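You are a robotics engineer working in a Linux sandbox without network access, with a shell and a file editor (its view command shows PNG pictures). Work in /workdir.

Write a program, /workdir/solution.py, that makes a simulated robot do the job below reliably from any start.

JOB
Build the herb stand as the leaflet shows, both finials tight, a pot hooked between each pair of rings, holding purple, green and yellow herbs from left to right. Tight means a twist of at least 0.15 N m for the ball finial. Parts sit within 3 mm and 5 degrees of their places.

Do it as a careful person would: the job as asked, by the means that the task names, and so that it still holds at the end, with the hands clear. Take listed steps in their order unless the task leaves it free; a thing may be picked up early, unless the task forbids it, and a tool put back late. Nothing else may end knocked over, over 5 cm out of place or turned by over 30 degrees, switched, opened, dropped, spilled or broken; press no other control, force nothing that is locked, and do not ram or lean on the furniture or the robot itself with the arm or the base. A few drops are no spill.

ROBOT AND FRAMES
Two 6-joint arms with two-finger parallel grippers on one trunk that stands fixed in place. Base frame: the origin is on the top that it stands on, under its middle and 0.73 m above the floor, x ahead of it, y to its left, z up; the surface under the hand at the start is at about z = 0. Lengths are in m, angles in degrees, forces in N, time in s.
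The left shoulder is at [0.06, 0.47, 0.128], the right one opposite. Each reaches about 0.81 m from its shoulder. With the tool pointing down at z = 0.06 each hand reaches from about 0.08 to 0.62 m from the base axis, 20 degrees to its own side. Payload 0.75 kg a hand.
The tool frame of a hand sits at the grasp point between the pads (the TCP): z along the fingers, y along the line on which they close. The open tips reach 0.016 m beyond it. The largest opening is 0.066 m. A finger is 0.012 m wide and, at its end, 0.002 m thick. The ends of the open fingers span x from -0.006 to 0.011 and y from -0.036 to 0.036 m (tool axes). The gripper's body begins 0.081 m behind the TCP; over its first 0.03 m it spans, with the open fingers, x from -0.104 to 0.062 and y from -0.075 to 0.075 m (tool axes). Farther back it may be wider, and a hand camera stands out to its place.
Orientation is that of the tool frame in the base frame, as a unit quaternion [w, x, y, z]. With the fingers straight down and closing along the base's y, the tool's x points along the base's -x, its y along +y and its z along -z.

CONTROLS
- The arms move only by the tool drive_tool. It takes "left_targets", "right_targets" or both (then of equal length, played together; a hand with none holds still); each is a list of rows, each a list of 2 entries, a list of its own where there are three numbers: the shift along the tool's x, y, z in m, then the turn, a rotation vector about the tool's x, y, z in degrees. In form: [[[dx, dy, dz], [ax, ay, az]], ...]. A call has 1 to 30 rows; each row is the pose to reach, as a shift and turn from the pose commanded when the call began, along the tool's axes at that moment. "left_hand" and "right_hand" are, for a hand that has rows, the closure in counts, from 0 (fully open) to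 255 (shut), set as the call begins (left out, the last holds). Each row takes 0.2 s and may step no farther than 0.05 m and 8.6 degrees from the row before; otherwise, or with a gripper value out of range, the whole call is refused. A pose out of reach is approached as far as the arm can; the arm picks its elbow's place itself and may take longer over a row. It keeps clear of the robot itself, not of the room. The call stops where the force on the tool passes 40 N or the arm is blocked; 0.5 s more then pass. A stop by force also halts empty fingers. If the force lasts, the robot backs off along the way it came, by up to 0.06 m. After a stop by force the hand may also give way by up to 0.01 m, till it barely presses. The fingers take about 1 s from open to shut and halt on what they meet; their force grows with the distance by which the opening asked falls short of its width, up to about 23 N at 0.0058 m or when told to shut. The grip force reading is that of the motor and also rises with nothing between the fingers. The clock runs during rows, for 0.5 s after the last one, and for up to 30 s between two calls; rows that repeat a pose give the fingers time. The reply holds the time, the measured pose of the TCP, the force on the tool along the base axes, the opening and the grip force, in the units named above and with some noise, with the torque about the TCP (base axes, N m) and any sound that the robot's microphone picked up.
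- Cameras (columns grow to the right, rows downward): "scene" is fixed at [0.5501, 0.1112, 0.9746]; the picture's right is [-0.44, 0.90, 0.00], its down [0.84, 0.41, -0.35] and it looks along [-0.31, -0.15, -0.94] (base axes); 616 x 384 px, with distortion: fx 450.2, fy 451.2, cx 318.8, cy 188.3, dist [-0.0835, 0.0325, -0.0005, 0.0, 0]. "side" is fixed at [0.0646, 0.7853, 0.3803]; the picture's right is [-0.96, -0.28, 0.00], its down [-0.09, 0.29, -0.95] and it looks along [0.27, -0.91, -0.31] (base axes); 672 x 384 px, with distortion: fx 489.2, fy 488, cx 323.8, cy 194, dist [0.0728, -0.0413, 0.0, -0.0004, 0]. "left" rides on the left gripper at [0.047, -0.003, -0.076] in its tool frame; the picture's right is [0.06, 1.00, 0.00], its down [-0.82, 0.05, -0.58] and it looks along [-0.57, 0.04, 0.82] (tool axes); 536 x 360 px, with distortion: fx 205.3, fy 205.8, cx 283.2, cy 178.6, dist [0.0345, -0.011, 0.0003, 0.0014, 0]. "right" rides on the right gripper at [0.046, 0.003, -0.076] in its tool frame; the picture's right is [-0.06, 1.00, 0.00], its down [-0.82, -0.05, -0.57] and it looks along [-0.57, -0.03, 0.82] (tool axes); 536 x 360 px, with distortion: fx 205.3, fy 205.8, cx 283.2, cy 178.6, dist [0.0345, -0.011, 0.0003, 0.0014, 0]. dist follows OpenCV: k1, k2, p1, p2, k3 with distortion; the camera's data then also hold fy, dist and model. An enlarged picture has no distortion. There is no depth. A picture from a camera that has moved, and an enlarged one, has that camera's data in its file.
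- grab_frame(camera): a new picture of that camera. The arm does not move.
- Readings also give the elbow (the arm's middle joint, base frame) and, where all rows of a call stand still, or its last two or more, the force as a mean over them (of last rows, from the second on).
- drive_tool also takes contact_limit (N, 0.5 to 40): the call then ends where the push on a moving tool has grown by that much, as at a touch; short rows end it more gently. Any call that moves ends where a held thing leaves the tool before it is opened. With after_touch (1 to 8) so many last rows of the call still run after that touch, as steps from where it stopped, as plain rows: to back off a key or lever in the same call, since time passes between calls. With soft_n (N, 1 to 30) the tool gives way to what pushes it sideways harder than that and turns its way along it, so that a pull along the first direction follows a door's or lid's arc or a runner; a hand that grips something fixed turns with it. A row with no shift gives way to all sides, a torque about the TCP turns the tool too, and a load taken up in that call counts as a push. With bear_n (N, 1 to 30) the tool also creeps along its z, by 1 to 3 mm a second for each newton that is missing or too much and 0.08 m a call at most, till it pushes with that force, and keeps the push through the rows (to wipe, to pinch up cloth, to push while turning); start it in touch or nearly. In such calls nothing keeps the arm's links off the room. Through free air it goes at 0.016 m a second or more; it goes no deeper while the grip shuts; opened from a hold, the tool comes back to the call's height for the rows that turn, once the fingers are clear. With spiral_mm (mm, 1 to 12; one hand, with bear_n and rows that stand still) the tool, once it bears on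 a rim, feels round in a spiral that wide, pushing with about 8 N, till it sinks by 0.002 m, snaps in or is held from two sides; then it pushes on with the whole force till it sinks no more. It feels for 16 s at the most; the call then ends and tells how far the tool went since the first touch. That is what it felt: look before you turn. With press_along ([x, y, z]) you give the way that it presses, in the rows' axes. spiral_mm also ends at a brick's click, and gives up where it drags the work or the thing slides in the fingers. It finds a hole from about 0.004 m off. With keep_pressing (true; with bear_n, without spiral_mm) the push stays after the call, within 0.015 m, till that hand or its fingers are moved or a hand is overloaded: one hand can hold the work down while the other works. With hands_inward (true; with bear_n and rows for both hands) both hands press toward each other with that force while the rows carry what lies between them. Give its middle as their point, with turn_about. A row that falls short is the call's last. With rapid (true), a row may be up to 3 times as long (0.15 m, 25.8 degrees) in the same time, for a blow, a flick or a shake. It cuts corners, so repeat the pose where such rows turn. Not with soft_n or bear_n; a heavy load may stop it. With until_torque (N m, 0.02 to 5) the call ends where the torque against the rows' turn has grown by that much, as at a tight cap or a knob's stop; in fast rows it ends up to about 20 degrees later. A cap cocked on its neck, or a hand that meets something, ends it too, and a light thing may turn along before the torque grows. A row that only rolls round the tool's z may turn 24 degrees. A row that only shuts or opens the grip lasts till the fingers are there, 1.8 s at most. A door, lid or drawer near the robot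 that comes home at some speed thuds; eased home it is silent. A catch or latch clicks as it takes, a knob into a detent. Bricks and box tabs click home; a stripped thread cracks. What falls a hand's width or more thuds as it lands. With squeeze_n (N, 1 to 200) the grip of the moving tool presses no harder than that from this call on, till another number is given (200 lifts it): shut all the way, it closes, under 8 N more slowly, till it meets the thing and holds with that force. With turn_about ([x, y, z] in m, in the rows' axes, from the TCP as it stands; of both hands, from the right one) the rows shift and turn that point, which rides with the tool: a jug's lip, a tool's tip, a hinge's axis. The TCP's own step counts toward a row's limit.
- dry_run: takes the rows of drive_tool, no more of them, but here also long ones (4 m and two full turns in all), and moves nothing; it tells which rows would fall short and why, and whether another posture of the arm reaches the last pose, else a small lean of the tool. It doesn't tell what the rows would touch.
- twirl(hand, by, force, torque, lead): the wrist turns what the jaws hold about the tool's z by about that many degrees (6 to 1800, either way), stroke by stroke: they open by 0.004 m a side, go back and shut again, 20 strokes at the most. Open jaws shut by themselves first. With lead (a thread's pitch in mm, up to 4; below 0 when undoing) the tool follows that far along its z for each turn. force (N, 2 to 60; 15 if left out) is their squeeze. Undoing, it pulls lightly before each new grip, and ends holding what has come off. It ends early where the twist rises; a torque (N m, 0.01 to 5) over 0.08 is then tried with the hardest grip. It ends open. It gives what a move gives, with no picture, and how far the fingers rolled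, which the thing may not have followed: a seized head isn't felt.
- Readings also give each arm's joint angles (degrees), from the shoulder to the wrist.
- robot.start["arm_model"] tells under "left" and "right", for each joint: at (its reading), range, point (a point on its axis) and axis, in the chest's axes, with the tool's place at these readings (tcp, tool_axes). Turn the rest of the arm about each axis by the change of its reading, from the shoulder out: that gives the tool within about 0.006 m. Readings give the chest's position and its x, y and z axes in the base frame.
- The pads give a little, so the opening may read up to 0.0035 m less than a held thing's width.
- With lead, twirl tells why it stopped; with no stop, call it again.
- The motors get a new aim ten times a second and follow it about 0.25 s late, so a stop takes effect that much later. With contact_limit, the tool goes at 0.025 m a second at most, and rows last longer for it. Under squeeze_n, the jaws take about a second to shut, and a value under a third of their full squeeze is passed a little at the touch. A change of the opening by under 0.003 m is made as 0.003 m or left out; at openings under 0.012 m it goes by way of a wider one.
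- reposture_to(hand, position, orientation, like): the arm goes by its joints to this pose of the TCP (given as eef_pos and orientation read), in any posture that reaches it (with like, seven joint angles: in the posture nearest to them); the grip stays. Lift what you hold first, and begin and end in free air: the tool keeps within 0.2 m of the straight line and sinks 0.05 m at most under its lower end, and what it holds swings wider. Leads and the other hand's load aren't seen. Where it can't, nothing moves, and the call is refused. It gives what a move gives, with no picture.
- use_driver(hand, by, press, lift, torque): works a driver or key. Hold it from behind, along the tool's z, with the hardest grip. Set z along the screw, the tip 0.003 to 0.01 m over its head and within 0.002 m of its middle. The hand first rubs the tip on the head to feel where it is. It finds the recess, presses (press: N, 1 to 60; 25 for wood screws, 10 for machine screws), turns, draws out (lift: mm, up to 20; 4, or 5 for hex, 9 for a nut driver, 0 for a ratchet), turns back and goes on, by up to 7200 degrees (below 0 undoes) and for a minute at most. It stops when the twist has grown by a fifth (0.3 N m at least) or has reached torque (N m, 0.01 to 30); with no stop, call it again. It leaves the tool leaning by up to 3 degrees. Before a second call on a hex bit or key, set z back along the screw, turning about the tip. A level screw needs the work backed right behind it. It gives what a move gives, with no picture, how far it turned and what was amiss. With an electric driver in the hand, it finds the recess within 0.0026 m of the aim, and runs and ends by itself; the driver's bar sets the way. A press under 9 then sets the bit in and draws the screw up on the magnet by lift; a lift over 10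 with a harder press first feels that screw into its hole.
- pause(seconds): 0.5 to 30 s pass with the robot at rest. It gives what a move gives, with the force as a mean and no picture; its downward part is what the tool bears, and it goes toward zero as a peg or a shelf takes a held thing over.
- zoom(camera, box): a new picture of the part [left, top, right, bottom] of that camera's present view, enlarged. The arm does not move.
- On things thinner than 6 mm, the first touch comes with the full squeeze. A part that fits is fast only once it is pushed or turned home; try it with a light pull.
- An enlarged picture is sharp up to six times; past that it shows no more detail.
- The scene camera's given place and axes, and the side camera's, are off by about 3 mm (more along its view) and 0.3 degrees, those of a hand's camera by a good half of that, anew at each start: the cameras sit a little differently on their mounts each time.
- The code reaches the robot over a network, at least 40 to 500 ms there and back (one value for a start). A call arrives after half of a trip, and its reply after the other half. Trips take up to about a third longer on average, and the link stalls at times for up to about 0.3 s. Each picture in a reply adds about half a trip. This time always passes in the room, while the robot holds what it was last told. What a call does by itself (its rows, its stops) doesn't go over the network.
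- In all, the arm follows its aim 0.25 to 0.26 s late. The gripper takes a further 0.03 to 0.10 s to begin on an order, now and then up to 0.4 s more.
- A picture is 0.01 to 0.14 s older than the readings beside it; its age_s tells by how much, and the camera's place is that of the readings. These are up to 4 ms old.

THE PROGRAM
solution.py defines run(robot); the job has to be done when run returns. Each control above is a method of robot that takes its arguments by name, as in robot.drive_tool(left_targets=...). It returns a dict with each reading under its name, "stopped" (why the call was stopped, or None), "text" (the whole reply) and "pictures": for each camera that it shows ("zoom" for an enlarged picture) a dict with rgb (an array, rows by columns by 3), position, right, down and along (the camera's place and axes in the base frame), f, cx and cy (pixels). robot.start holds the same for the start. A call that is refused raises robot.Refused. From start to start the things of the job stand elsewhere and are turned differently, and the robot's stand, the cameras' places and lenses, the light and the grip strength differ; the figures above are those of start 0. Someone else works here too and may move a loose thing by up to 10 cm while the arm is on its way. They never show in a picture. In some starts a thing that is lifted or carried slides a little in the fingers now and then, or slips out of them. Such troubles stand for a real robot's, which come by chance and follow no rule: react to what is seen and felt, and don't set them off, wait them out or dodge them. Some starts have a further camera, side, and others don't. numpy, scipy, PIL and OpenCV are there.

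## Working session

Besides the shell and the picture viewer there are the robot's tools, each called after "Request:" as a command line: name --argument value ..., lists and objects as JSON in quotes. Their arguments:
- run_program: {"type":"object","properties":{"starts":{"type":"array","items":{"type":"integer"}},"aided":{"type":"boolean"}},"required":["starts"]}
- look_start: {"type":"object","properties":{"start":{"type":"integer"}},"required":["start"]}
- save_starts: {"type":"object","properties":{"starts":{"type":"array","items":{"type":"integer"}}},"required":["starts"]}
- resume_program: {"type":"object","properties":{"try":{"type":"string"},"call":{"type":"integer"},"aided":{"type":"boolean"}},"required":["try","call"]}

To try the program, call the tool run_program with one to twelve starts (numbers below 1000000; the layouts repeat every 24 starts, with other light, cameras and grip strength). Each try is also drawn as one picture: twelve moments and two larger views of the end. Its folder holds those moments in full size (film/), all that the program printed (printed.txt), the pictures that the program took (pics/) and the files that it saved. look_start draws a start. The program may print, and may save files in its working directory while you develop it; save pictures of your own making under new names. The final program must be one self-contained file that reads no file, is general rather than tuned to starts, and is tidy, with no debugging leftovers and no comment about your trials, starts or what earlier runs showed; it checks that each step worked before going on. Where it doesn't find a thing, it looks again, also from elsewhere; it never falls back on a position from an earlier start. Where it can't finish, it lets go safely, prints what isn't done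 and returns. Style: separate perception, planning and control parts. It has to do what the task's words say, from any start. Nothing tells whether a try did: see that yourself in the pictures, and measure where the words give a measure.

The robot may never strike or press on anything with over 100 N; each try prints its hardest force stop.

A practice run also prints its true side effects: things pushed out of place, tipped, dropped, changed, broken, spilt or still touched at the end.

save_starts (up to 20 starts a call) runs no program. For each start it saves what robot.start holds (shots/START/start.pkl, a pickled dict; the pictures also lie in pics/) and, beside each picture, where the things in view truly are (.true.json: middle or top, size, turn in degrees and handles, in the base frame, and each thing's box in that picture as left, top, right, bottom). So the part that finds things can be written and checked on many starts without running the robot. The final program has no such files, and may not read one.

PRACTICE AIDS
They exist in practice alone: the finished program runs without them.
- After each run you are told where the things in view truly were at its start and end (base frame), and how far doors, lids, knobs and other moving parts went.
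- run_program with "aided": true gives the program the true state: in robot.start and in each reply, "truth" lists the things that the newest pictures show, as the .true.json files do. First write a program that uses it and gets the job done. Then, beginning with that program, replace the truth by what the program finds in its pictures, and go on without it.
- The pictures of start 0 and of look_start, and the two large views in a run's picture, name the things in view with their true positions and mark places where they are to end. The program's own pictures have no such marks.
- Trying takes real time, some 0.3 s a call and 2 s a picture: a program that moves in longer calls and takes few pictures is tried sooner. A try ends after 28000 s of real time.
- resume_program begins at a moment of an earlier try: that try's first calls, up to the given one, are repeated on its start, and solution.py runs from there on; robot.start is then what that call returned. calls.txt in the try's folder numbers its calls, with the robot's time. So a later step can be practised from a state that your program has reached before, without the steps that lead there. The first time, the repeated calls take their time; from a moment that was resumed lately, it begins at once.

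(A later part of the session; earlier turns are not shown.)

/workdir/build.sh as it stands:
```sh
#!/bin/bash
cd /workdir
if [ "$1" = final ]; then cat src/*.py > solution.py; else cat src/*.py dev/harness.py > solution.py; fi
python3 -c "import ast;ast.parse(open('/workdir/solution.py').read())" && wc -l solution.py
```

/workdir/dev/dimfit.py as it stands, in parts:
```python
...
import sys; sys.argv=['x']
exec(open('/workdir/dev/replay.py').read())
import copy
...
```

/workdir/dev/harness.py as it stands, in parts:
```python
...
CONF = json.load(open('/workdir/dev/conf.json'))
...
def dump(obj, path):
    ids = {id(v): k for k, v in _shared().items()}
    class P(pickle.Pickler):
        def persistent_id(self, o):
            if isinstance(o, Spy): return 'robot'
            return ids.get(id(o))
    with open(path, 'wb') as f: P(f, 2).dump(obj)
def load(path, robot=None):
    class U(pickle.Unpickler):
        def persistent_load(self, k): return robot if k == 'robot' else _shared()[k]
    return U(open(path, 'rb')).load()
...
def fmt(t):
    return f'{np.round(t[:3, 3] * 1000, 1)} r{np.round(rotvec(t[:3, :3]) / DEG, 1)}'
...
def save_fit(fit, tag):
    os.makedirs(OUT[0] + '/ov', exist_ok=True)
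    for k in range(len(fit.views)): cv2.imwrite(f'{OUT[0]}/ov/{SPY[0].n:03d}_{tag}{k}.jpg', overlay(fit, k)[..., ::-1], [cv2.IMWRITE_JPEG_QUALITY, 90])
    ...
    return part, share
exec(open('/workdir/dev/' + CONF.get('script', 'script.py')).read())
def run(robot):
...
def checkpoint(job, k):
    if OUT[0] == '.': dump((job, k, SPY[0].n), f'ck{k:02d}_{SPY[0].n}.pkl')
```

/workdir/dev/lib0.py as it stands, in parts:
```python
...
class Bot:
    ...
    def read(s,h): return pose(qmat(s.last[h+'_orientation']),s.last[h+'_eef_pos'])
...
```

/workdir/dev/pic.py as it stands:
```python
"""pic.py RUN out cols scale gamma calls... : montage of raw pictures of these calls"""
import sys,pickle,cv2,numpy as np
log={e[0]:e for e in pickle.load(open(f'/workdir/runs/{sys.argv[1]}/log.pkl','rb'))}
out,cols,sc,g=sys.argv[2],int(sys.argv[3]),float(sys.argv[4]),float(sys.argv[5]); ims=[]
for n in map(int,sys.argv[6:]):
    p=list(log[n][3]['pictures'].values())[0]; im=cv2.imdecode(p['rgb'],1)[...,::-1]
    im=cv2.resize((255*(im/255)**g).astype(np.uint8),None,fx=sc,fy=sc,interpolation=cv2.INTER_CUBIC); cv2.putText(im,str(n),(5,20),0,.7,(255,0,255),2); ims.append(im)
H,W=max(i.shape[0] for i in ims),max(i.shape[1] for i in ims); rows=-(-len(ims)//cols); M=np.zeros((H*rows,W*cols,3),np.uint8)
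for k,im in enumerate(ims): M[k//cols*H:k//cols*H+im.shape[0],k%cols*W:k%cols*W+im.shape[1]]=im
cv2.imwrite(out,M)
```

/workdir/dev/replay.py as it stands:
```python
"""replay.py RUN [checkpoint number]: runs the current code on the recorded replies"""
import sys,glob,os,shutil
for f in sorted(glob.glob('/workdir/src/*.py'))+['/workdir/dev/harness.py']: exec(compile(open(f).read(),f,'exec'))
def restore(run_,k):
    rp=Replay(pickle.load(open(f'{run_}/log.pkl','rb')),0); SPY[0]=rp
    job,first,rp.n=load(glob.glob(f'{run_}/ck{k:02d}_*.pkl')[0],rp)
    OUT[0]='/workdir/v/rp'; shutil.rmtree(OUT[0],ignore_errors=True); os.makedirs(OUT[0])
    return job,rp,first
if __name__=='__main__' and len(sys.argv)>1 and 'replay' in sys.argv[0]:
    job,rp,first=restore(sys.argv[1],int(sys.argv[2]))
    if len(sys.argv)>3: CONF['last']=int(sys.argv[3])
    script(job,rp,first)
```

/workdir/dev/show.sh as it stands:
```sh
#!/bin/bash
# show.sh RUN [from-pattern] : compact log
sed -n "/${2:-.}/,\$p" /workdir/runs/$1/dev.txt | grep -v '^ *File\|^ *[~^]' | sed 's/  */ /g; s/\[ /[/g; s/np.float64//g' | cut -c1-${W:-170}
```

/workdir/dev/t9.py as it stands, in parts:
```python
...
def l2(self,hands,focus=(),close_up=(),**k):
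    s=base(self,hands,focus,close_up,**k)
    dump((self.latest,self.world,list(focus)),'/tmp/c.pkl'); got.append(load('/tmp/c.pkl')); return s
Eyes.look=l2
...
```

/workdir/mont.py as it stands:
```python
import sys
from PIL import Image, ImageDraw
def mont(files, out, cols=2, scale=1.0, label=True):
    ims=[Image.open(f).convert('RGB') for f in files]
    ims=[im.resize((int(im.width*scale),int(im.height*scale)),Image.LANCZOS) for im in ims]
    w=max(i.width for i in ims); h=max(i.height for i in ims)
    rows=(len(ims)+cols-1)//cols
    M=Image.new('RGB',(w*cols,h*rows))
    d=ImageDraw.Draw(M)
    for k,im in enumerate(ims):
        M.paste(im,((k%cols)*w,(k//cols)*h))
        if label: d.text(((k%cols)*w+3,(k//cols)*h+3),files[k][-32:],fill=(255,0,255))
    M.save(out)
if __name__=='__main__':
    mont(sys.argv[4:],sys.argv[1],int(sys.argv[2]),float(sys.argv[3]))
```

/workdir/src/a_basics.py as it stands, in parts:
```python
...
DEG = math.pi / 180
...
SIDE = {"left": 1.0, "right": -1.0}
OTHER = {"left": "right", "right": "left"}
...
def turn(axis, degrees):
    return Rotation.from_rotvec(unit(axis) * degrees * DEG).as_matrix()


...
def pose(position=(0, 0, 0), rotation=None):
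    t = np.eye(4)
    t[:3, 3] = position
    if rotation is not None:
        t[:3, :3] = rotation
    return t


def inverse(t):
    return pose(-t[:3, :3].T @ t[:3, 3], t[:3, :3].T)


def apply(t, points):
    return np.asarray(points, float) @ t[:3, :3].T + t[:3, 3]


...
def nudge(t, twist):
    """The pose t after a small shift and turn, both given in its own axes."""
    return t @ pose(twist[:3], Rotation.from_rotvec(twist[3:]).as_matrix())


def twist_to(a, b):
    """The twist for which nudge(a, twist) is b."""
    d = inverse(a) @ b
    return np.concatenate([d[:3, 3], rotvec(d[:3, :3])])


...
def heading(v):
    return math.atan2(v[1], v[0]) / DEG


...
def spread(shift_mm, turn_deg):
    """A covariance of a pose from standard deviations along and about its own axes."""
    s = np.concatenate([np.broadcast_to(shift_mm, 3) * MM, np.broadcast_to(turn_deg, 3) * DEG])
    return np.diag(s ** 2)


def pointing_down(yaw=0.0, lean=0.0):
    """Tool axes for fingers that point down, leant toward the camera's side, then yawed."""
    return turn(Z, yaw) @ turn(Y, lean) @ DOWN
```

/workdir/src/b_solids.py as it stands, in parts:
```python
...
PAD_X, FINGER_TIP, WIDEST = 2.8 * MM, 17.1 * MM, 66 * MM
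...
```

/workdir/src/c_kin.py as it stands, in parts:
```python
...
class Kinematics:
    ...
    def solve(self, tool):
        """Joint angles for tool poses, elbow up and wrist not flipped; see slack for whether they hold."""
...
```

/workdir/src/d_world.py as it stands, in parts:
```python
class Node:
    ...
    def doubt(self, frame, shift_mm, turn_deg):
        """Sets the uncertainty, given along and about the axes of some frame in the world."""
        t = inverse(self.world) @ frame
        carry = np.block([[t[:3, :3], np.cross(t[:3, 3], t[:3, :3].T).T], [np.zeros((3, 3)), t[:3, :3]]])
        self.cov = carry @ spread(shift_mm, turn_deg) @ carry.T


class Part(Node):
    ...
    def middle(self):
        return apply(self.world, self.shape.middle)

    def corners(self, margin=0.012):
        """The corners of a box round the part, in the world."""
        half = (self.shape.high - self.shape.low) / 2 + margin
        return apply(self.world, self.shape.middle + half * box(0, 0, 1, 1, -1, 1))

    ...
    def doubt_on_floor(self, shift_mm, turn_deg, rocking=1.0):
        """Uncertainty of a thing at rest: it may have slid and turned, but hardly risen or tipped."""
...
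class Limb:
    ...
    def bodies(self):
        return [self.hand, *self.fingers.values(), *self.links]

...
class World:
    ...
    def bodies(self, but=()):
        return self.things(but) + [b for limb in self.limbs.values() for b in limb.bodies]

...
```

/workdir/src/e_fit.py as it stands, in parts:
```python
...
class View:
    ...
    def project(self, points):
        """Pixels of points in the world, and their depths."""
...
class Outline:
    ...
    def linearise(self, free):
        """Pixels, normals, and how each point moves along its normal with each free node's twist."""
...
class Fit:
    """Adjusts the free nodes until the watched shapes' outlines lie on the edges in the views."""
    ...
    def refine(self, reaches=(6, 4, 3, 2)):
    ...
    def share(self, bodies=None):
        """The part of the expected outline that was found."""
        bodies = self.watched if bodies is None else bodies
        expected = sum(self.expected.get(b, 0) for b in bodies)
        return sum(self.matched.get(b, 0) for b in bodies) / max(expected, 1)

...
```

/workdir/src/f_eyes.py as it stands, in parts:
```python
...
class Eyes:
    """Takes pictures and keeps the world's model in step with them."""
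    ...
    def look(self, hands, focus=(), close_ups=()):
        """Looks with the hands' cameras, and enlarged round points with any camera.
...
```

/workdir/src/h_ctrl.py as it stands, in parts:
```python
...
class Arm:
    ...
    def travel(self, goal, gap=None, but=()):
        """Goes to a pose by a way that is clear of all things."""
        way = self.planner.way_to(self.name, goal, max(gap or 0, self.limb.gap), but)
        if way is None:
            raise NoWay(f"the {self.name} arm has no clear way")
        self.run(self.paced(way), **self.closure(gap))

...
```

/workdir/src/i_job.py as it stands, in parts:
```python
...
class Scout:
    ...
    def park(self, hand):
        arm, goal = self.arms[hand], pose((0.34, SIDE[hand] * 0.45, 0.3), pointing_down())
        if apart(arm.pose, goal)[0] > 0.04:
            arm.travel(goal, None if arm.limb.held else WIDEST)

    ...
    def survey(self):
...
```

```bash
cd /workdir; W=150 dev/show.sh 017_start0 "step 3"; echo; W=150 dev/show.sh 017_start1 "step 3" | grep -v "align\|settled"
```

```text
=== step 3 name plate at call 129 t 191.1
name plate -> name plate: right lean -15 direct
 [132] look r d0.9/0.28 marks 0.97 | name plate 0.98/88 d0.8/0.3
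 [135] look r d0.7/0.05 marks 0.93 | name plate 0.97/71 d0.3/0.2
gripped name plate 5.0 23.6
 [143] look r d0.4/0.08 marks 0.83 | name plate 1.00/76 d0.3/0.3
 [146] look r d0.8/0.20 marks 0.69 | name plate 0.78/178 d1.5/1.8
 align miss 3.38 16.4
 settled [0.26 0.52]
 [152] look r d1.0/0.10 marks 0.60 | name plate 0.92/101 d0.1/0.1
 align miss 1.17 0.5
 settled [0.42 0.37]
 [159] look r d0.4/0.12 marks 0.62 | name plate 0.94/97 d0.1/0.1
 align miss 0.21 0.4
 sunk 8.4: over gate [-1.42 -1.37] F [-0.4, 0.6, 3.1]
 sunk 3.0: over gate [-4.02 -3.98] F [-0.2, 1.8, 2.0]
 home: [2.1 2.25] F [0.4, 1.9, 2.3]
 home: [-0.4 -0.25] F [-0.4, 0.2, 5.4]
 [167] look r d1.6/0.31 marks 0.66 | name plate 0.77/39 d0.3/0.6
 seated off [-0.17 -0.08 0.28 0.06 0.17 -0.53]
=== step 4 square rail at call 167 t 238.8
square rail -> square rail: left lean -10 direct
 [171] look l d2.0/0.16 marks 0.74 | square rail 0.96/307 d0.5/0.3
 [174] look l d0.7/0.04 marks 0.62 | square rail 0.99/161 d0.8/0.1
gripped square rail 11.5 23.2
 [178] look l d0.9/0.13 marks 0.89 | square rail 1.00/140 d0.9/0.2
 [183] missed post: 0.50/28
 [183] look l d1.4/0.32 marks 0.95 | square rail 0.86/913 d1.7/0.7 | post UNSEEN | post 0.86/59 d0.4/0.3
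 align miss 2.81 11.8
 settled [1.24 2.29]
 sunk 6.5: over gate [-5.91 -5.99] F [6.7, -9.2, 1.7]
 [194] look l d0.7/0.18 marks 0.94 | square rail 0.92/903 d0.7/0.7 | post 0.59/27 d1.3/0.5 | post 0.77/57 d0.3/0.2
 seen over gate [-8.4 -5.22]
 [198] look l d0.4/0.04 marks 0.93 | square rail 0.92/900 d0.2/0.0 | post 0.59/27 d0.2/0.0 | post 0.77/57 d0.2/0.2
 align miss 1.37 18.0
 settled [0.24 1.91]
 [206] look l d0.4/0.07 marks 0.96 | square rail 0.94/856 d0.1/0.1 | post 0.72/29 d0.1/0.1 | post 0.77/70 d0.2/0.1
 align miss 0.26 2.2
 sunk 10.2: over gate [-4.79 -3.84] F [1.9, -4.2, 0.7]
 [211] look l d0.2/0.07 marks 0.97 | square rail 0.96/798 d0.1/0.1 | post 0.78/18 d0.0/0.1 | post 0.67/101 d0.3/0.2
 seen over gate [-4.55 -3.83]
 home: [5.27 9.34] F [0.5, -0.3, 1.3]
 home: [0.97 5.06] F [0.2, -0.8, 2.6]
 home: [-0.39 4.93] F [1.3, -0.7, 11.9]
 [219] look l d0.4/0.15 marks 0.97 | square rail 1.00/144 d0.8/0.6
 seated off [0.03 -0.49 0.69 -0.55 0.19 -0.16]
=== step 5 round rail at call 219 t 299.1
round rail -> round rail: left lean -10 direct
 [222] look l d1.0/0.20 marks 0.92 | round rail 0.90/303 d1.1/2.7
 [225] look l d0.6/0.12 marks 0.89 | round rail 0.88/160 d0.7/0.8
gripped round rail 11.1 23.1
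 [234] look l d0.2/0.14 marks 0.88 | round rail 0.96/137 d1.4/0.4
 [239] missed post: 1.00/9
 [239] look l d1.2/0.25 marks 0.96 | round rail 0.88/783 d1.0/0.7 | post UNSEEN | post 0.83/46 d0.1/0.1
 align miss 5.27 10.6
 settled [0.38 1.94]
 [255] missed post: 0.83/6
 [255] look l d0.3/0.10 marks 0.96 | round rail 0.89/770 d0.1/0.0 | post UNSEEN | post 0.86/22 d0.1/0.0
 align miss 0.37 1.9
 sunk 6.9: over gate [-5.26 -4.79] F [3.7, -6.1, 1.5]
 [260] look l d0.2/0.07 marks 0.95 | round rail 0.89/768 d0.1/0.0 | post UNSEEN | post 0.86/14 d0.0/0.0
 seen over gate [-5.3 -4.92]
 home: [2.29 2.39] F [5.5, -8.2, 2.0]
 home: [1.43 3.16] F [4.8, -8.8, 5.0]
 [267] look l d0.9/0.14 marks 0.98 | round rail 0.94/240 d1.4/0.8
 seated off [0.09 -0.86 -1.05 -0.81 0.07 -0.14]
calls 267 t 355.8 real 334 {'drive_tool': 207, 'grab_frame': 35, 'zoom': 42}

=== step 3 name plate at call 116 t 172.8
name plate -> name plate: right lean 0 direct
 [119] look r d0.4/0.09 marks 0.90 | name plate 0.95/64 d1.0/0.2
 [122] look r d0.7/0.19 marks 0.91 | name plate 0.91/35 d0.4/0.1
gripped name plate 4.8 26.9
 [127] look r d0.6/0.11 marks 0.83 | name plate 1.00/64 d0.4/1.5
 [130] look r d0.8/0.23 marks 0.67 | name plate 1.00/87 d1.7/0.7
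 [137] look r d0.6/0.29 marks 0.75 | name plate 1.00/69 d0.1/0.1
 [150] look r d0.4/0.06 marks 0.76 | name plate 1.00/68 d0.1/0.0
 [160] look r d0.4/0.11 marks 0.77 | name plate 1.00/73 d0.1/0.0
 sunk 8.9: over gate [0.59 1.23] F [-0.3, 2.1, 1.9]
 sunk 3.0: over gate [-1.76 -0.91] F [0.1, 0.8, 2.7]
 sunk 3.0: over gate [-2.91 -1.93] F [0.6, 1.0, 3.4]
 [166] look r d0.4/0.11 marks 0.77 | name plate 0.97/78 d0.3/0.3
 [180] look r d0.5/0.20 marks 0.72 | name plate 1.00/72 d0.1/0.0
 sunk 8.8: over gate [-2. -1.8] F [-0.1, 0.8, 4.4]
 sunk 3.0: over gate [-3.49 -2.95] F [-0.4, 1.5, 6.3]
 sunk 3.0: over gate [-5.57 -4.55] F [0.7, 2.4, 6.4]
 home: [2.67 4.06] F [-0.3, 1.0, 14.9]
 home: [1.99 3.72] F [-0.9, -1.1, 17.8]
 [189] look r d0.4/0.23 marks 0.80 | name plate 0.92/26 d2.7/0.3
 seated off [-0.14 -0.9 2.51 0.14 -0.09 -0.24]
=== step 4 square rail at call 189 t 266.9
square rail -> square rail: right lean 0 direct
 [192] look r d1.5/0.03 marks 0.76 | square rail 0.86/335 d4.0/1.2
 [195] look r d0.7/0.34 marks 0.67 | square rail 0.85/185 d0.8/0.6
gripped square rail 11.4 27.3
 [199] look r d0.3/0.12 marks 0.71 | square rail 0.96/162 d1.6/0.3
 [204] look r d1.1/0.19 marks 0.94 | square rail 0.80/686 d4.3/1.0 | post 0.79/77 d1.1/0.5 | post 0.75/20 d0.3/0.1
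 sunk 6.7: over gate [-6.13 -8.5 ] F [3.2, 8.0, 1.0]
 [216] missed post: 1.00/6
 [216] look r d0.4/0.14 marks 0.94 | square rail 0.92/637 d2.0/0.3 | post 0.91/66 d0.5/0.2 | post UNSEEN
 seen over gate [-5.53 -9.67]
 [220] missed post: 1.00/6
 [220] look r d0.1/0.02 marks 0.95 | square rail 0.93/635 d0.0/0.0 | post 0.89/66 d0.1/0.1 | post UNSEEN
 [228] missed post: 1.00/3
 [228] look r d0.5/0.08 marks 0.95 | square rail 0.92/615 d0.1/0.2 | post 0.75/97 d0.4/0.2 | post UNSEEN
 sunk 9.3: over gate [-4.38 -6.39] F [4.2, 9.6, 0.9]
 [233] missed post: 1.00/2
 [233] look r d0.6/0.10 marks 0.93 | square rail 0.93/594 d0.1/0.0 | post 0.77/110 d0.3/0.1 | post UNSEEN
 seen over gate [-4.69 -6.37]
 home: [1.83 4.22] F [0.1, 1.2, 1.3]
 home: [-0.26 2.11] F [0.7, 2.6, 11.2]
 home: [-0.68 2.52] F [0.4, 1.4, 11.2]
 [241] look r d1.2/0.17 marks 0.85 | square rail 0.96/238 d1.1/1.0
 seated off [0.15 -1.11 0.2 -0.35 -0.95 0.08]
=== step 5 round rail at call 241 t 319.0
Traceback (most recent call last):
<run_path>.Trouble: no grasp brings the round rail to its place
calls 241 t 319.0 real 308 {'drive_tool': 190, 'grab_frame': 33, 'zoom': 37}
```

```bash
cd /workdir; rm -f v/m.png; python3 dev/pic.py 017_start1 v/m.png 3 1.0 0.45 180 188 189 191 194 241;  python3 - <<'E'
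import pickle
log=pickle.load(open('/workdir/runs/017_start1/log.pkl','rb'))
for n,name,kw,r in log[178:241]:
    T=[t for t in (r.get('truth') or []) if t['name']=='name plate']
    if T: print(n,name,T[0]['centre'],T[0]['tilt'],T[0]['yaw'],T[0]['foot_top_z'])
    elif name=='drive_tool' and n<192: print(n,r['right_eef_pos'],r['right_ft_force'],r['right_finger_gap'])
E
```

```text
179 grab_frame [0.22, -0.036, 0.065] 0 -90.0 [0.046, 0.083]
180 zoom [0.22, -0.036, 0.064] 0 -90.0 [0.046, 0.083]
181 drive_tool [0.221, -0.035, 0.058] 0 -90.0 [0.04, 0.076]
182 drive_tool [0.22, -0.034, 0.057] 2 -90.0 [0.038, 0.076]
183 drive_tool [0.22, -0.034, 0.055] 4 -90.0 [0.034, 0.076]
184 drive_tool [0.22, -0.033, 0.052] 8 -90.0 [0.028, 0.076]
185 drive_tool [0.22, -0.032, 0.051] 8 -90.0 [0.028, 0.075]
186 drive_tool [0.221, -0.032, 0.051] 7 -90.0 [0.028, 0.075]
187 drive_tool [0.221, -0.032, 0.051] 7 -90.0 [0.028, 0.075]
188 grab_frame [0.221, -0.032, 0.051] 7 -90.0 [0.028, 0.075]
189 zoom [0.221, -0.032, 0.051] 7 -90.0 [0.028, 0.075]
190 drive_tool [0.221, -0.032, 0.051] 7 -90.0 [0.028, 0.075]
191 grab_frame [0.221, -0.032, 0.051] 7 -90.0 [0.028, 0.075]
192 zoom [0.221, -0.032, 0.051] 7 -90.0 [0.028, 0.075]
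193 drive_tool [0.221, -0.032, 0.051] 7 -90.0 [0.028, 0.075]
194 drive_tool [0.221, -0.032, 0.051] 7 -90.0 [0.028, 0.075]
195 grab_frame [0.221, -0.032, 0.051] 7 -90.0 [0.028, 0.075]
196 drive_tool [0.221, -0.032, 0.051] 7 -90.0 [0.028, 0.075]
197 drive_tool [0.221, -0.032, 0.051] 7 -90.0 [0.028, 0.075]
198 drive_tool [0.221, -0.032, 0.051] 7 -90.0 [0.028, 0.075]
199 grab_frame [0.221, -0.032, 0.051] 7 -90.0 [0.028, 0.075]
200 drive_tool [0.221, -0.032, 0.051] 7 -90.0 [0.028, 0.075]
201 grab_frame [0.221, -0.032, 0.051] 7 -90.0 [0.028, 0.075]
202 zoom [0.221, -0.032, 0.051] 7 -90.0 [0.028, 0.075]
203 zoom [0.221, -0.032, 0.051] 7 -90.0 [0.028, 0.075]
204 zoom [0.221, -0.032, 0.051] 7 -90.0 [0.028, 0.075]
205 drive_tool [0.221, -0.032, 0.051] 7 -90.0 [0.028, 0.075]
206 drive_tool [0.221, -0.032, 0.051] 7 -90.0 [0.028, 0.075]
207 drive_tool [0.221, -0.032, 0.051] 7 -90.0 [0.028, 0.075]
208 drive_tool [0.221, -0.032, 0.051] 7 -90.0 [0.028, 0.075]
209 drive_tool [0.221, -0.032, 0.051] 7 -90.0 [0.028, 0.075]
210 drive_tool [0.221, -0.032, 0.051] 7 -90.0 [0.028, 0.075]
211 drive_tool [0.221, -0.032, 0.051] 7 -90.0 [0.028, 0.075]
212 drive_tool [0.221, -0.032, 0.051] 7 -90.0 [0.028, 0.075]
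213 grab_frame [0.221, -0.032, 0.051] 7 -90.0 [0.028, 0.075]
214 zoom [0.221, -0.032, 0.051] 7 -90.0 [0.028, 0.075]
215 zoom [0.221, -0.032, 0.051] 7 -90.0 [0.028, 0.075]
216 zoom [0.221, -0.032, 0.051] 7 -90.0 [0.028, 0.075]
217 grab_frame [0.221, -0.032, 0.051] 7 -90.0 [0.028, 0.075]
218 zoom [0.221, -0.032, 0.051] 7 -90.0 [0.028, 0.075]
219 zoom [0.221, -0.032, 0.051] 7 -90.0 [0.028, 0.075]
220 zoom [0.221, -0.032, 0.051] 7 -90.0 [0.028, 0.075]
221 drive_tool [0.221, -0.032, 0.051] 7 -90.0 [0.028, 0.075]
222 drive_tool [0.221, -0.032, 0.051] 7 -90.0 [0.028, 0.075]
223 drive_tool [0.221, -0.032, 0.051] 7 -90.0 [0.028, 0.075]
224 drive_tool [0.221, -0.032, 0.051] 7 -90.0 [0.028, 0.075]
225 grab_frame [0.221, -0.032, 0.051] 7 -90.0 [0.028, 0.075]
226 zoom [0.221, -0.032, 0.051] 7 -90.0 [0.028, 0.075]
227 zoom [0.221, -0.032, 0.051] 7 -90.0 [0.028, 0.075]
228 zoom [0.221, -0.032, 0.051] 7 -90.0 [0.028, 0.075]
229 drive_tool [0.221, -0.032, 0.051] 7 -90.0 [0.028, 0.075]
230 grab_frame [0.221, -0.032, 0.051] 7 -90.0 [0.028, 0.075]
231 zoom [0.221, -0.032, 0.051] 7 -90.0 [0.028, 0.075]
232 zoom [0.221, -0.032, 0.051] 7 -90.0 [0.028, 0.075]
233 zoom [0.221, -0.032, 0.051] 7 -90.0 [0.028, 0.075]
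234 drive_tool [0.221, -0.032, 0.051] 7 -90.0 [0.028, 0.075]
235 drive_tool [0.221, -0.032, 0.051] 7 -90.0 [0.028, 0.075]
236 drive_tool [0.221, -0.032, 0.051] 7 -90.0 [0.028, 0.075]
237 drive_tool [0.221, -0.032, 0.051] 7 -90.0 [0.028, 0.075]
238 drive_tool [0.221, -0.032, 0.051] 7 -90.0 [0.028, 0.075]
239 drive_tool [0.221, -0.032, 0.051] 7 -90.0 [0.028, 0.075]
240 grab_frame [0.221, -0.032, 0.051] 7 -90.0 [0.028, 0.075]
241 zoom [0.221, -0.032, 0.051] 7 -90.0 [0.028, 0.075]Traceback (most recent call last):
  File "/workdir/dev/pic.py", line 6, in <module>
    p=list(log[n][3]['pictures'].values())[0]; im=cv2.imdecode(p['rgb'],1)[...,::-1]
      ~~~~~~~~~~~~~~~~~~~~~~~~~~~~~~~~~~~~^^^
IndexError: list index out of range
```

View /workdir/v/m.png

```text
The path /workdir/v/m.png does not exist. Please provide a valid path.
```

```bash
cd /workdir; cat > dev/x_parts.py <<'E'
def script(job, spy, first):
    if first == 0: checkpoint(job, 0); job.scout.survey(); checkpoint(job, 1)
    w = job.world
    for part in list(w.parts):
        if part.kind.name not in CONF['kinds']: continue
        h = 'left' if part.middle[1] > 0 else 'right'; arm = job.arms[h]; done = 0
        job.scout.park(OTHER[h])
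        for az, d, up in ((0, .17, .09), (-60, .16, .10), (-120, .16, .1), (50, .16, .1), (-30, .05, .17), (-170, .15, .12)):
            theta = math.atan2(d, up) / DEG; axes = pointing_down(az * SIDE[h], min(0, 38 - theta))
            eye = part.middle + Z * up - turn(Z, az * SIDE[h]) @ X * d
            try:
                arm.travel(pose(eye - axes @ arm.limb.camera.local[:3, 3], axes), WIDEST)
                part.doubt_on_floor(1, 2, 2)
                job.eyes.look([h], [part], [(h, part.corners(0.004))])
            except Trouble as e: print(e)
E
echo '{"script":"x_parts.py","kinds":["post","finial","pot","herb"]}' > dev/conf.json; ./build.sh
```

```text
1922 solution.py
```

Request:
run_program --starts '[0]' --aided true

```text
start 0: the program ran to its end; ended at 408 s after 193 calls; force stops 0; side effects: none; picture: runs/018_start0/film.png
truly, at the start (base frame, m): name plate middle [0.425, 0.017, 0.026], turned -90.0 degrees; square post middle [0.39, -0.208, 0.086], turned -90.0 degrees; square rail middle [0.214, 0.017, 0.026], turned -90.0 degrees; hanging pot middle [0.37, 0.321, 0.049], turned -69.0 degrees; round rail middle [0.156, 0.017, 0.024], turned -90.0 degrees; purple lavender bunch middle [0.142, -0.242, 0.06], turned 77.0 degrees; yellow camomile bunch middle [0.403, -0.287, 0.06], turned -136.0 degrees; hanging pot middle [0.261, 0.337, 0.049], turned -90.0 degrees; green basil bunch middle [0.229, -0.338, 0.06], turned -76.0 degrees; square post middle [0.39, 0.242, 0.086], turned -90.0 degrees; hanging pot middle [0.216, 0.242, 0.049], turned -90.0 degrees; ball finial middle [0.316, 0.257, 0.021], turned 81.0 degrees; ball finial middle [0.31, -0.208, 0.027], turned -90.0 degrees; herb stand foot middle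 [0.31, 0.017, 0.032], turned -90.0 degrees; white work board middle [0.29, 0.017, 0.017], turned -90.0 degrees; leaflet middle [0.59, -0.017, 0.133], turned -90.0 degrees
truly, at the end (base frame, m): name plate middle [0.425, 0.017, 0.026], turned -90.0 degrees; square post middle [0.39, -0.208, 0.086], turned -90.0 degrees; square rail middle [0.214, 0.017, 0.026], turned -90.0 degrees; hanging pot middle [0.391, 0.299, 0.049], turned -62.0 degrees; round rail middle [0.156, 0.017, 0.024], turned -90.0 degrees; purple lavender bunch middle [0.142, -0.242, 0.06], turned 77.0 degrees; yellow camomile bunch middle [0.403, -0.287, 0.06], turned -137.0 degrees; hanging pot middle [0.261, 0.337, 0.049], turned -90.0 degrees; green basil bunch middle [0.229, -0.338, 0.06], turned -76.0 degrees; square post middle [0.39, 0.242, 0.086], turned -88.0 degrees; hanging pot middle [0.219, 0.238, 0.049], turned -90.0 degrees; ball finial middle [0.316, 0.257, 0.021], turned 81.0 degrees; ball finial middle [0.31, -0.208, 0.027], turned -90.0 degrees; herb stand foot middle [0.31, 0.017, 0.032], turned -90.0 degrees; white work board middle [0.29, 0.017, 0.017], turned -90.0 degrees; leaflet middle [0.59, -0.017, 0.133], turned -90.0 degrees
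```

```bash
cd /workdir; grep -a "look\|way\|miss" runs/018_start0/dev.txt | cut -c1-110 | sed 's/  */ /g' | awk '{printf "%s; ", $0} END {print ""}' | sed 's/look //g; s/marks/m/g'; python3 - <<'E'
import pickle
log=pickle.load(open('/workdir/runs/018_start0/log.pkl','rb')); last={}
for n,name,kw,r in log:
    for t in (r.get('truth') or []):
        if t['name']=='hanging pot':
            k=tuple(t['centre'])
            if k not in last: last[k]=1; print(n,name,k,t['yaw'])
E
```

```text
 [22] l d7.4/3.60 m 0.95;  [24] l d0.6/0.16 m 0.92;  [27] r d19.4/2.85 m 0.96;  [29] r d1.9/0.24 m 0.91;  [33] l d1.6/0.29 m 0.92 | post 0.95/209 d2.5/0.7;  [36] l d3.4/0.75 m 0.83 | post 0.92/218 d3.6/1.4;  [39] l d1.2/0.63 m 0.91 | post 0.88/152 d2.9/0.1;  [43] l d0.5/0.44 m 0.83 | post 0.96/216 d1.9/2.0;  [46] l d1.7/0.11 m 0.86 | post 0.85/155 d1.3/0.9;  [50] l d0.3/0.13 m 0.83 | post 0.98/188 d2.2/1.3;  [55] r d1.1/0.21 m 0.88 | post 0.97/192 d2.9/0.4;  [58] r d1.1/0.36 m 0.95 | post 0.92/212 d3.2/1.0;  [61] r d0.8/0.14 m 0.87 | post 0.93/139 d3.0/2.3;  [65] r d0.7/0.13 m 0.98 | post 0.88/205 d3.7/2.6;  [68] r d0.6/0.10 m 0.78 | post 0.90/150 d1.0/4.4;  [72] r d1.3/0.27 m 0.77 | post 0.93/190 d1.9/0.9; the left arm has no clear way;  [77] l d2.5/0.22 m 0.87 | pot 0.69/229 d1.9/4.4;  [80] l d0.6/0.61 m 0.90 | pot 0.74/240 d0.9/2.1;  [84] l d2.5/0.46 m 0.76 | pot 0.78/218 d1.3/3.2;  [87] l d0.6/0.07 m 0.89 | pot 0.86/270 d2.5/0.9;  [90] l d0.6/0.11 m 0.89 | pot 0.78/194 d3.2/1.0;  [94] l d1.6/0.26 m 0.87 | pot 0.65/221 d1.6/0.3; the left arm has no clear way;  [97] l d0.6/0.13 m 0.92 | pot 0.74/237 d0.8/0.9;  [101] l d0.8/0.36 m 0.74 | pot 0.78/196 d0.5/1.0;  [104] l d1.1/0.11 m 0.91 | pot 0.90/287 d2.1/0.5;  [107] l d2.9/0.47 m 0.82 | pot 0.80/171 d3.7/1.3;  [111] missed pot: 0.22/199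;  [111] l d2.0/0.31 m 0.71 | pot UNSEEN;  [114] missed pot: 0.29/279;  [114] l d0.5/0.14 m 0.94 | pot UNSEEN;  [117] missed pot: 0.26/190;  [117] l d0.6/0.10 m 0.80 | pot UNSEEN;  [121] missed pot: 0.13/234;  [121] l d0.7/0.11 m 0.79 | pot UNSEEN;  [124] missed pot: 0.20/281;  [124] l d3.1/0.41 m 0.78 | pot UNSEEN;  [127] missed pot: 0.18/207;  [127] l d0.5/0.04 m 0.89 | pot UNSEEN;  [132] r d0.9/0.30 m 0.85 | purple herb 0.89/176 d1.6/0.3; the right arm has no clear way; the right arm has no clear way;  [135] r d0.3/0.07 m 1.00 | purple herb 0.90/187 d0.5/0.3; the right arm has no clear way;  [139] r d4.1/0.64 m 0.93 | purple herb 0.78/160 d1.3/0.5; the right arm has no clear way; the right arm has no clear way;  [142] r d1.6/0.66 m 0.90 | green herb 0.77/153 d1.3/0.5;  [146] r d0.4/0.11 m 0.95 | green herb 0.84/207 d0.7/0.4; the right arm has no clear way;  [150] r d1.7/0.45 m 0.83 | green herb 0.79/187 d0.7/0.6;  [154] r d0.6/0.16 m 0.98 | yellow herb 0.87/230 d1.3/0.3;  [157] r d0.3/0.31 m 0.98 | yellow herb 0.85/213 d1.0/0.5;  [160] r d0.4/0.13 m 0.89 | yellow herb 0.91/138 d0.3/0.3;  [164] r d0.5/0.15 m 0.94 | yellow herb 0.91/153 d0.3/0.2;  [167] r d1.3/0.52 m 0.90 | yellow herb 0.70/138 d0.6/0.7;  [170] r d1.4/0.29 m 0.95 | yellow herb 0.84/192 d0.9/0.4;  [175] l d1.0/0.25 m 0.54 | finial 0.88/67 d2.5/1.0; the left arm has no clear way; the left arm has no clear way;  [178] l d1.4/0.15 m 0.90 | finial 0.75/170 d4.9/2.4;  [181] l d0.6/0.15 m 0.71 | finial 0.74/158 d3.6/0.3;  [185] missed finial: 0.58/164;  [185] l d0.5/0.17 m 0.74 | finial UNSEEN;  [190] r d3.5/0.55 m 0.66 | finial 0.78/179 d2.4/0.5;  [193] r d0.8/0.22 m 0.94 | finial 0.71/160 d4.8/1.1; the right arm has no clear way; the right arm has no clear way; the right arm has no clear way; the right arm has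 no clear way; 
1 drive_tool (0.37, 0.321, 0.049) -69.0
1 drive_tool (0.261, 0.337, 0.049) -90.0
1 drive_tool (0.216, 0.242, 0.049) -90.0
34 drive_tool (0.391, 0.299, 0.049) -63.0
82 drive_tool (0.217, 0.242, 0.05) -90.0
173 drive_tool (0.219, 0.234, 0.051) -88.0
176 drive_tool (0.219, 0.238, 0.049) -90.0
183 drive_tool (0.392, 0.299, 0.049) -63.0
```

```bash
cd /workdir; rm -f v/m.png; python3 mont.py v/m.png 4 0.9 runs/018_start0/ov/{033,039,043,058,178,181,190,193}_look1.jpg
```

```text
(no output)
```

View /workdir/v/m.png

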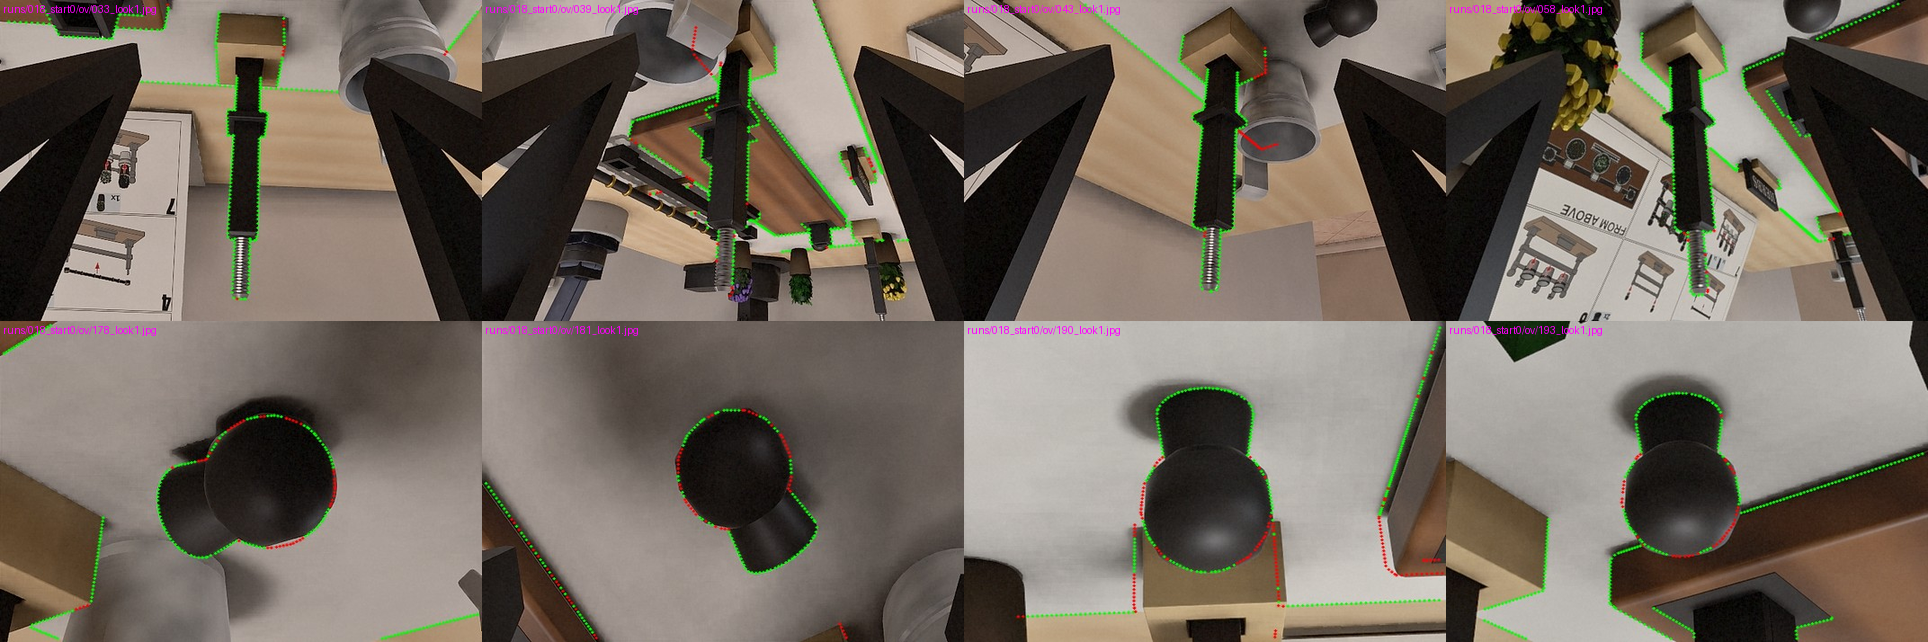

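```bash
cd /workdir; rm -f v/m.png; python3 mont.py v/m.png 4 0.9 runs/018_start0/ov/{077,080,084,087,097,104,146,154}_look1.jpg
```

```text
(no output)
```

View /workdir/v/m.png

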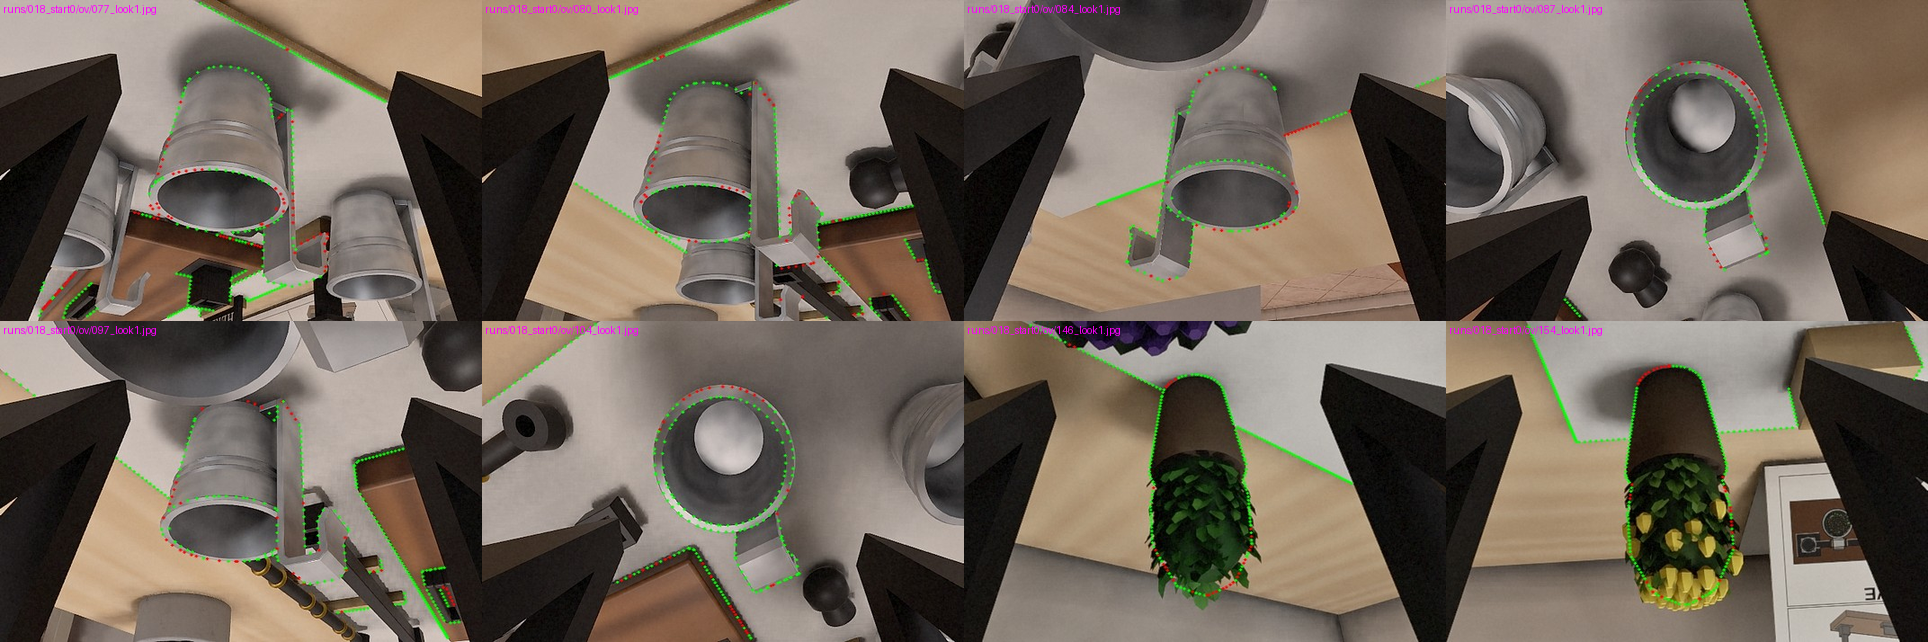

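```bash
cd /workdir; cat > dev/ba3.py <<'E'
"""joint refinement of dims, part poses and hands over recorded looks"""
import sys; ARGS=sys.argv; sys.argv=['x']
exec(open('/workdir/dev/replay.py').read())
def gather(run_,ck,conf):
    CONF.update(conf); exec(open('/workdir/dev/'+CONF.get('script','script.py')).read(),globals())
    job,rp,first=restore(run_,ck); got=[]; base=Eyes.look
    def l2(self,hands,focus=(),close_up=(),**k):
        s=base(self,hands,focus,close_up,**k)
        if s or not focus:
            dump((self.latest,self.world,list(s),list(hands),rp.n),'/tmp/c.pkl'); got.append(load('/tmp/c.pkl'))
        return s
    Eyes.look=l2; so=sys.stdout; sys.stdout=io.StringIO()
    try: script(job,rp,first)
    except BaseException as e: print(repr(e),file=so)
    sys.stdout=so; Eyes.look=base
    return got
def dim_columns(o,px,nr,variants):
    D=np.zeros((len(o.points),len(variants)))
    for k,b in enumerate(o.bodies):
        m=np.flatnonzero(o.owner==k)
        if not len(m): continue
        sh=b.shape; A,B=sh.edge_ends[:,0],sh.edge_ends[:,1]; P=o.points[m][:,None]
        t=np.clip(np.sum((P-A)*(B-A),2)/np.sum((B-A)**2,1),0,1); e=np.linalg.norm(A+(B-A)*t[...,None]-P,axis=2).argmin(1); t=t[np.arange(len(m)),e][:,None]
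        first=np.cumsum([0]+[len(s.points) for s in sh.solids]); idx=np.concatenate([s.ends+n for s,n in zip(sh.solids,first)])[e]
        for j,v in enumerate(variants):
            if id(sh) in v and np.abs(v[id(sh)]).max()>0:
                dv=v[id(sh)]; d=dv[idx[:,0]]*(1-t)+dv[idx[:,1]]*t
                D[m,j]=np.sum((o.view.project(apply(b.world,o.points[m]+d))[0]-px[m])*nr[m],1)/.05/o.slop[m]
    return D
def ba(got,make,dims,sd=1.5,rounds=4,fixed={}):
    names=list(dims); x=np.array([dims[n] for n in names],float); x0=x.copy(); sd=np.array([fixed.get(n,sd) for n in names])
    keys=sorted({w.parts.index(p) for v,w,f,h,n in got for p in f}); poses={}; priors={}
    for v,w,f,h,n in got:
        for p in f: poses.setdefault(w.parts.index(p),p.local.copy())
    for k in keys:
        p=got[0][1].parts[k]; rest=min(p.kind.rests,key=lambda r:abs(r[2,2]-poses[k][2,2]))
        if rest[2,2]>.99:
            poses[k]=pose([*poses[k][:2,3],.008],turn(Z,heading(poses[k][:3,0]))); p.local=poses[k]; p.doubt(p.world,(3,3,.03),(.02,.02,.001 if p.kind.round else 3))
        else: p.local=poses[k]; p.doubt(p.world,3,(3,3,.001))
        priors[k]=(poses[k].copy(),np.linalg.inv(p.cov+1e-16*np.eye(6)))
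    for it in range(rounds):
        built=make(**dict(zip(names,x)))
        for old,new in built: old.__dict__.update(new.__dict__)
        variants=[{id(old):new.points-old.points for old,new in make(**dict(zip(names,x+.05*np.eye(len(x))[j])))} for j in range(len(x))]
        N=len(x)+6*len(keys); H=np.zeros((N,N)); g=np.zeros(N); H[:len(x),:len(x)]=np.diag(1/sd**2); g[:len(x)]=(x0-x)/sd**2; shares=[]
        for i,k in enumerate(keys):
            s=slice(len(x)+6*i,len(x)+6*i+6); H[s,s]=priors[k][1]; g[s]=-priors[k][1]@twist_to(priors[k][0],poses[k])
        for views,w,focus,hands,n in got:
            for k in keys: w.parts[k].local=poses[k].copy()
            hand=w.limbs[hands[0]].hand; hand.cov=spread(2,.3)
            f=Fit(views,w.bodies(),[hand],[w.board,w.foot]+focus).refine((5,3,2) if it<2 else (3,2)); shares.append(f'{n}:{f.share([w.board,w.foot]):.2f}/{f.share(focus):.2f}'); J=[];D=[]
            if it==rounds-1: SPY[0].n=n; save_fit(f,'ba')
            for o in f.outlines:
                px,nr,jac=o.linearise([hand]+[w.parts[k] for k in keys]); jac/=o.slop[:,None]; J.append(jac[:,:6]); D.append(np.c_[dim_columns(o,px,nr,variants),jac[:,6:]])
            J,D=np.concatenate(J),np.concatenate(D); wt=f.trust*np.clip(1-(f.left/(3.5 if it<2 else 2))**2,0,1)**2/.5
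            P=np.linalg.inv(J.T@(J*wt[:,None])+np.linalg.inv(f.prior)); JD=J.T@(D*wt[:,None])
            H+=D.T@(D*wt[:,None])-JD.T@P@JD; g+=D.T@(wt*f.left)-JD.T@P@(J.T@(wt*f.left))
        step=np.linalg.solve(H,g); x+=step[:len(x)]
        for i,k in enumerate(keys): poses[k]=nudge(poses[k],step[len(x)+6*i:len(x)+6*i+6])
    print({n:f'{a:.2f}+-{b:.2f}' for n,a,b in zip(names,x,np.sqrt(np.diag(np.linalg.inv(H))))}); print(' '.join(shares))
    for k in keys: print(got[0][1].parts[k].name,fmt(inverse(got[0][1].board.world)@poses[k]))
    return dict(zip(names,x))
E
cat > dev/t10.py <<'E'
exec(open('/workdir/dev/ba3.py').read())
got=gather('runs/018_start0',1,{"script":"x_parts.py","kinds":["post","finial","pot","herb"]}); dump(got,'/workdir/v/got18.pkl'); print(len(got))
E
time python3 dev/t10.py; rm -f v/m.png; python3 - <<'E'
import pickle,cv2,numpy as np
log={e[0]:e for e in pickle.load(open('/workdir/runs/018_start0/log.pkl','rb'))}
def g(n,x0,y0,x1,y1,G=.5):
    im=cv2.imdecode(log[n][3]['pictures']['zoom']['rgb'],1)[y0:y1,x0:x1,::-1]; return cv2.resize((255*(im/255)**G).astype(np.uint8),(int(600*(x1-x0)/(y1-y0)),600),interpolation=cv2.INTER_CUBIC)
cv2.imwrite('/workdir/v/m.png',np.hstack([g(178,160,80,400,280),g(80,240,70,400,320,.8),g(77,240,90,380,330,.8),g(33,230,100,320,350)]))
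E
```

```text
39
real	0m34.673s
user	0m35.803s
sys	0m2.275s
```

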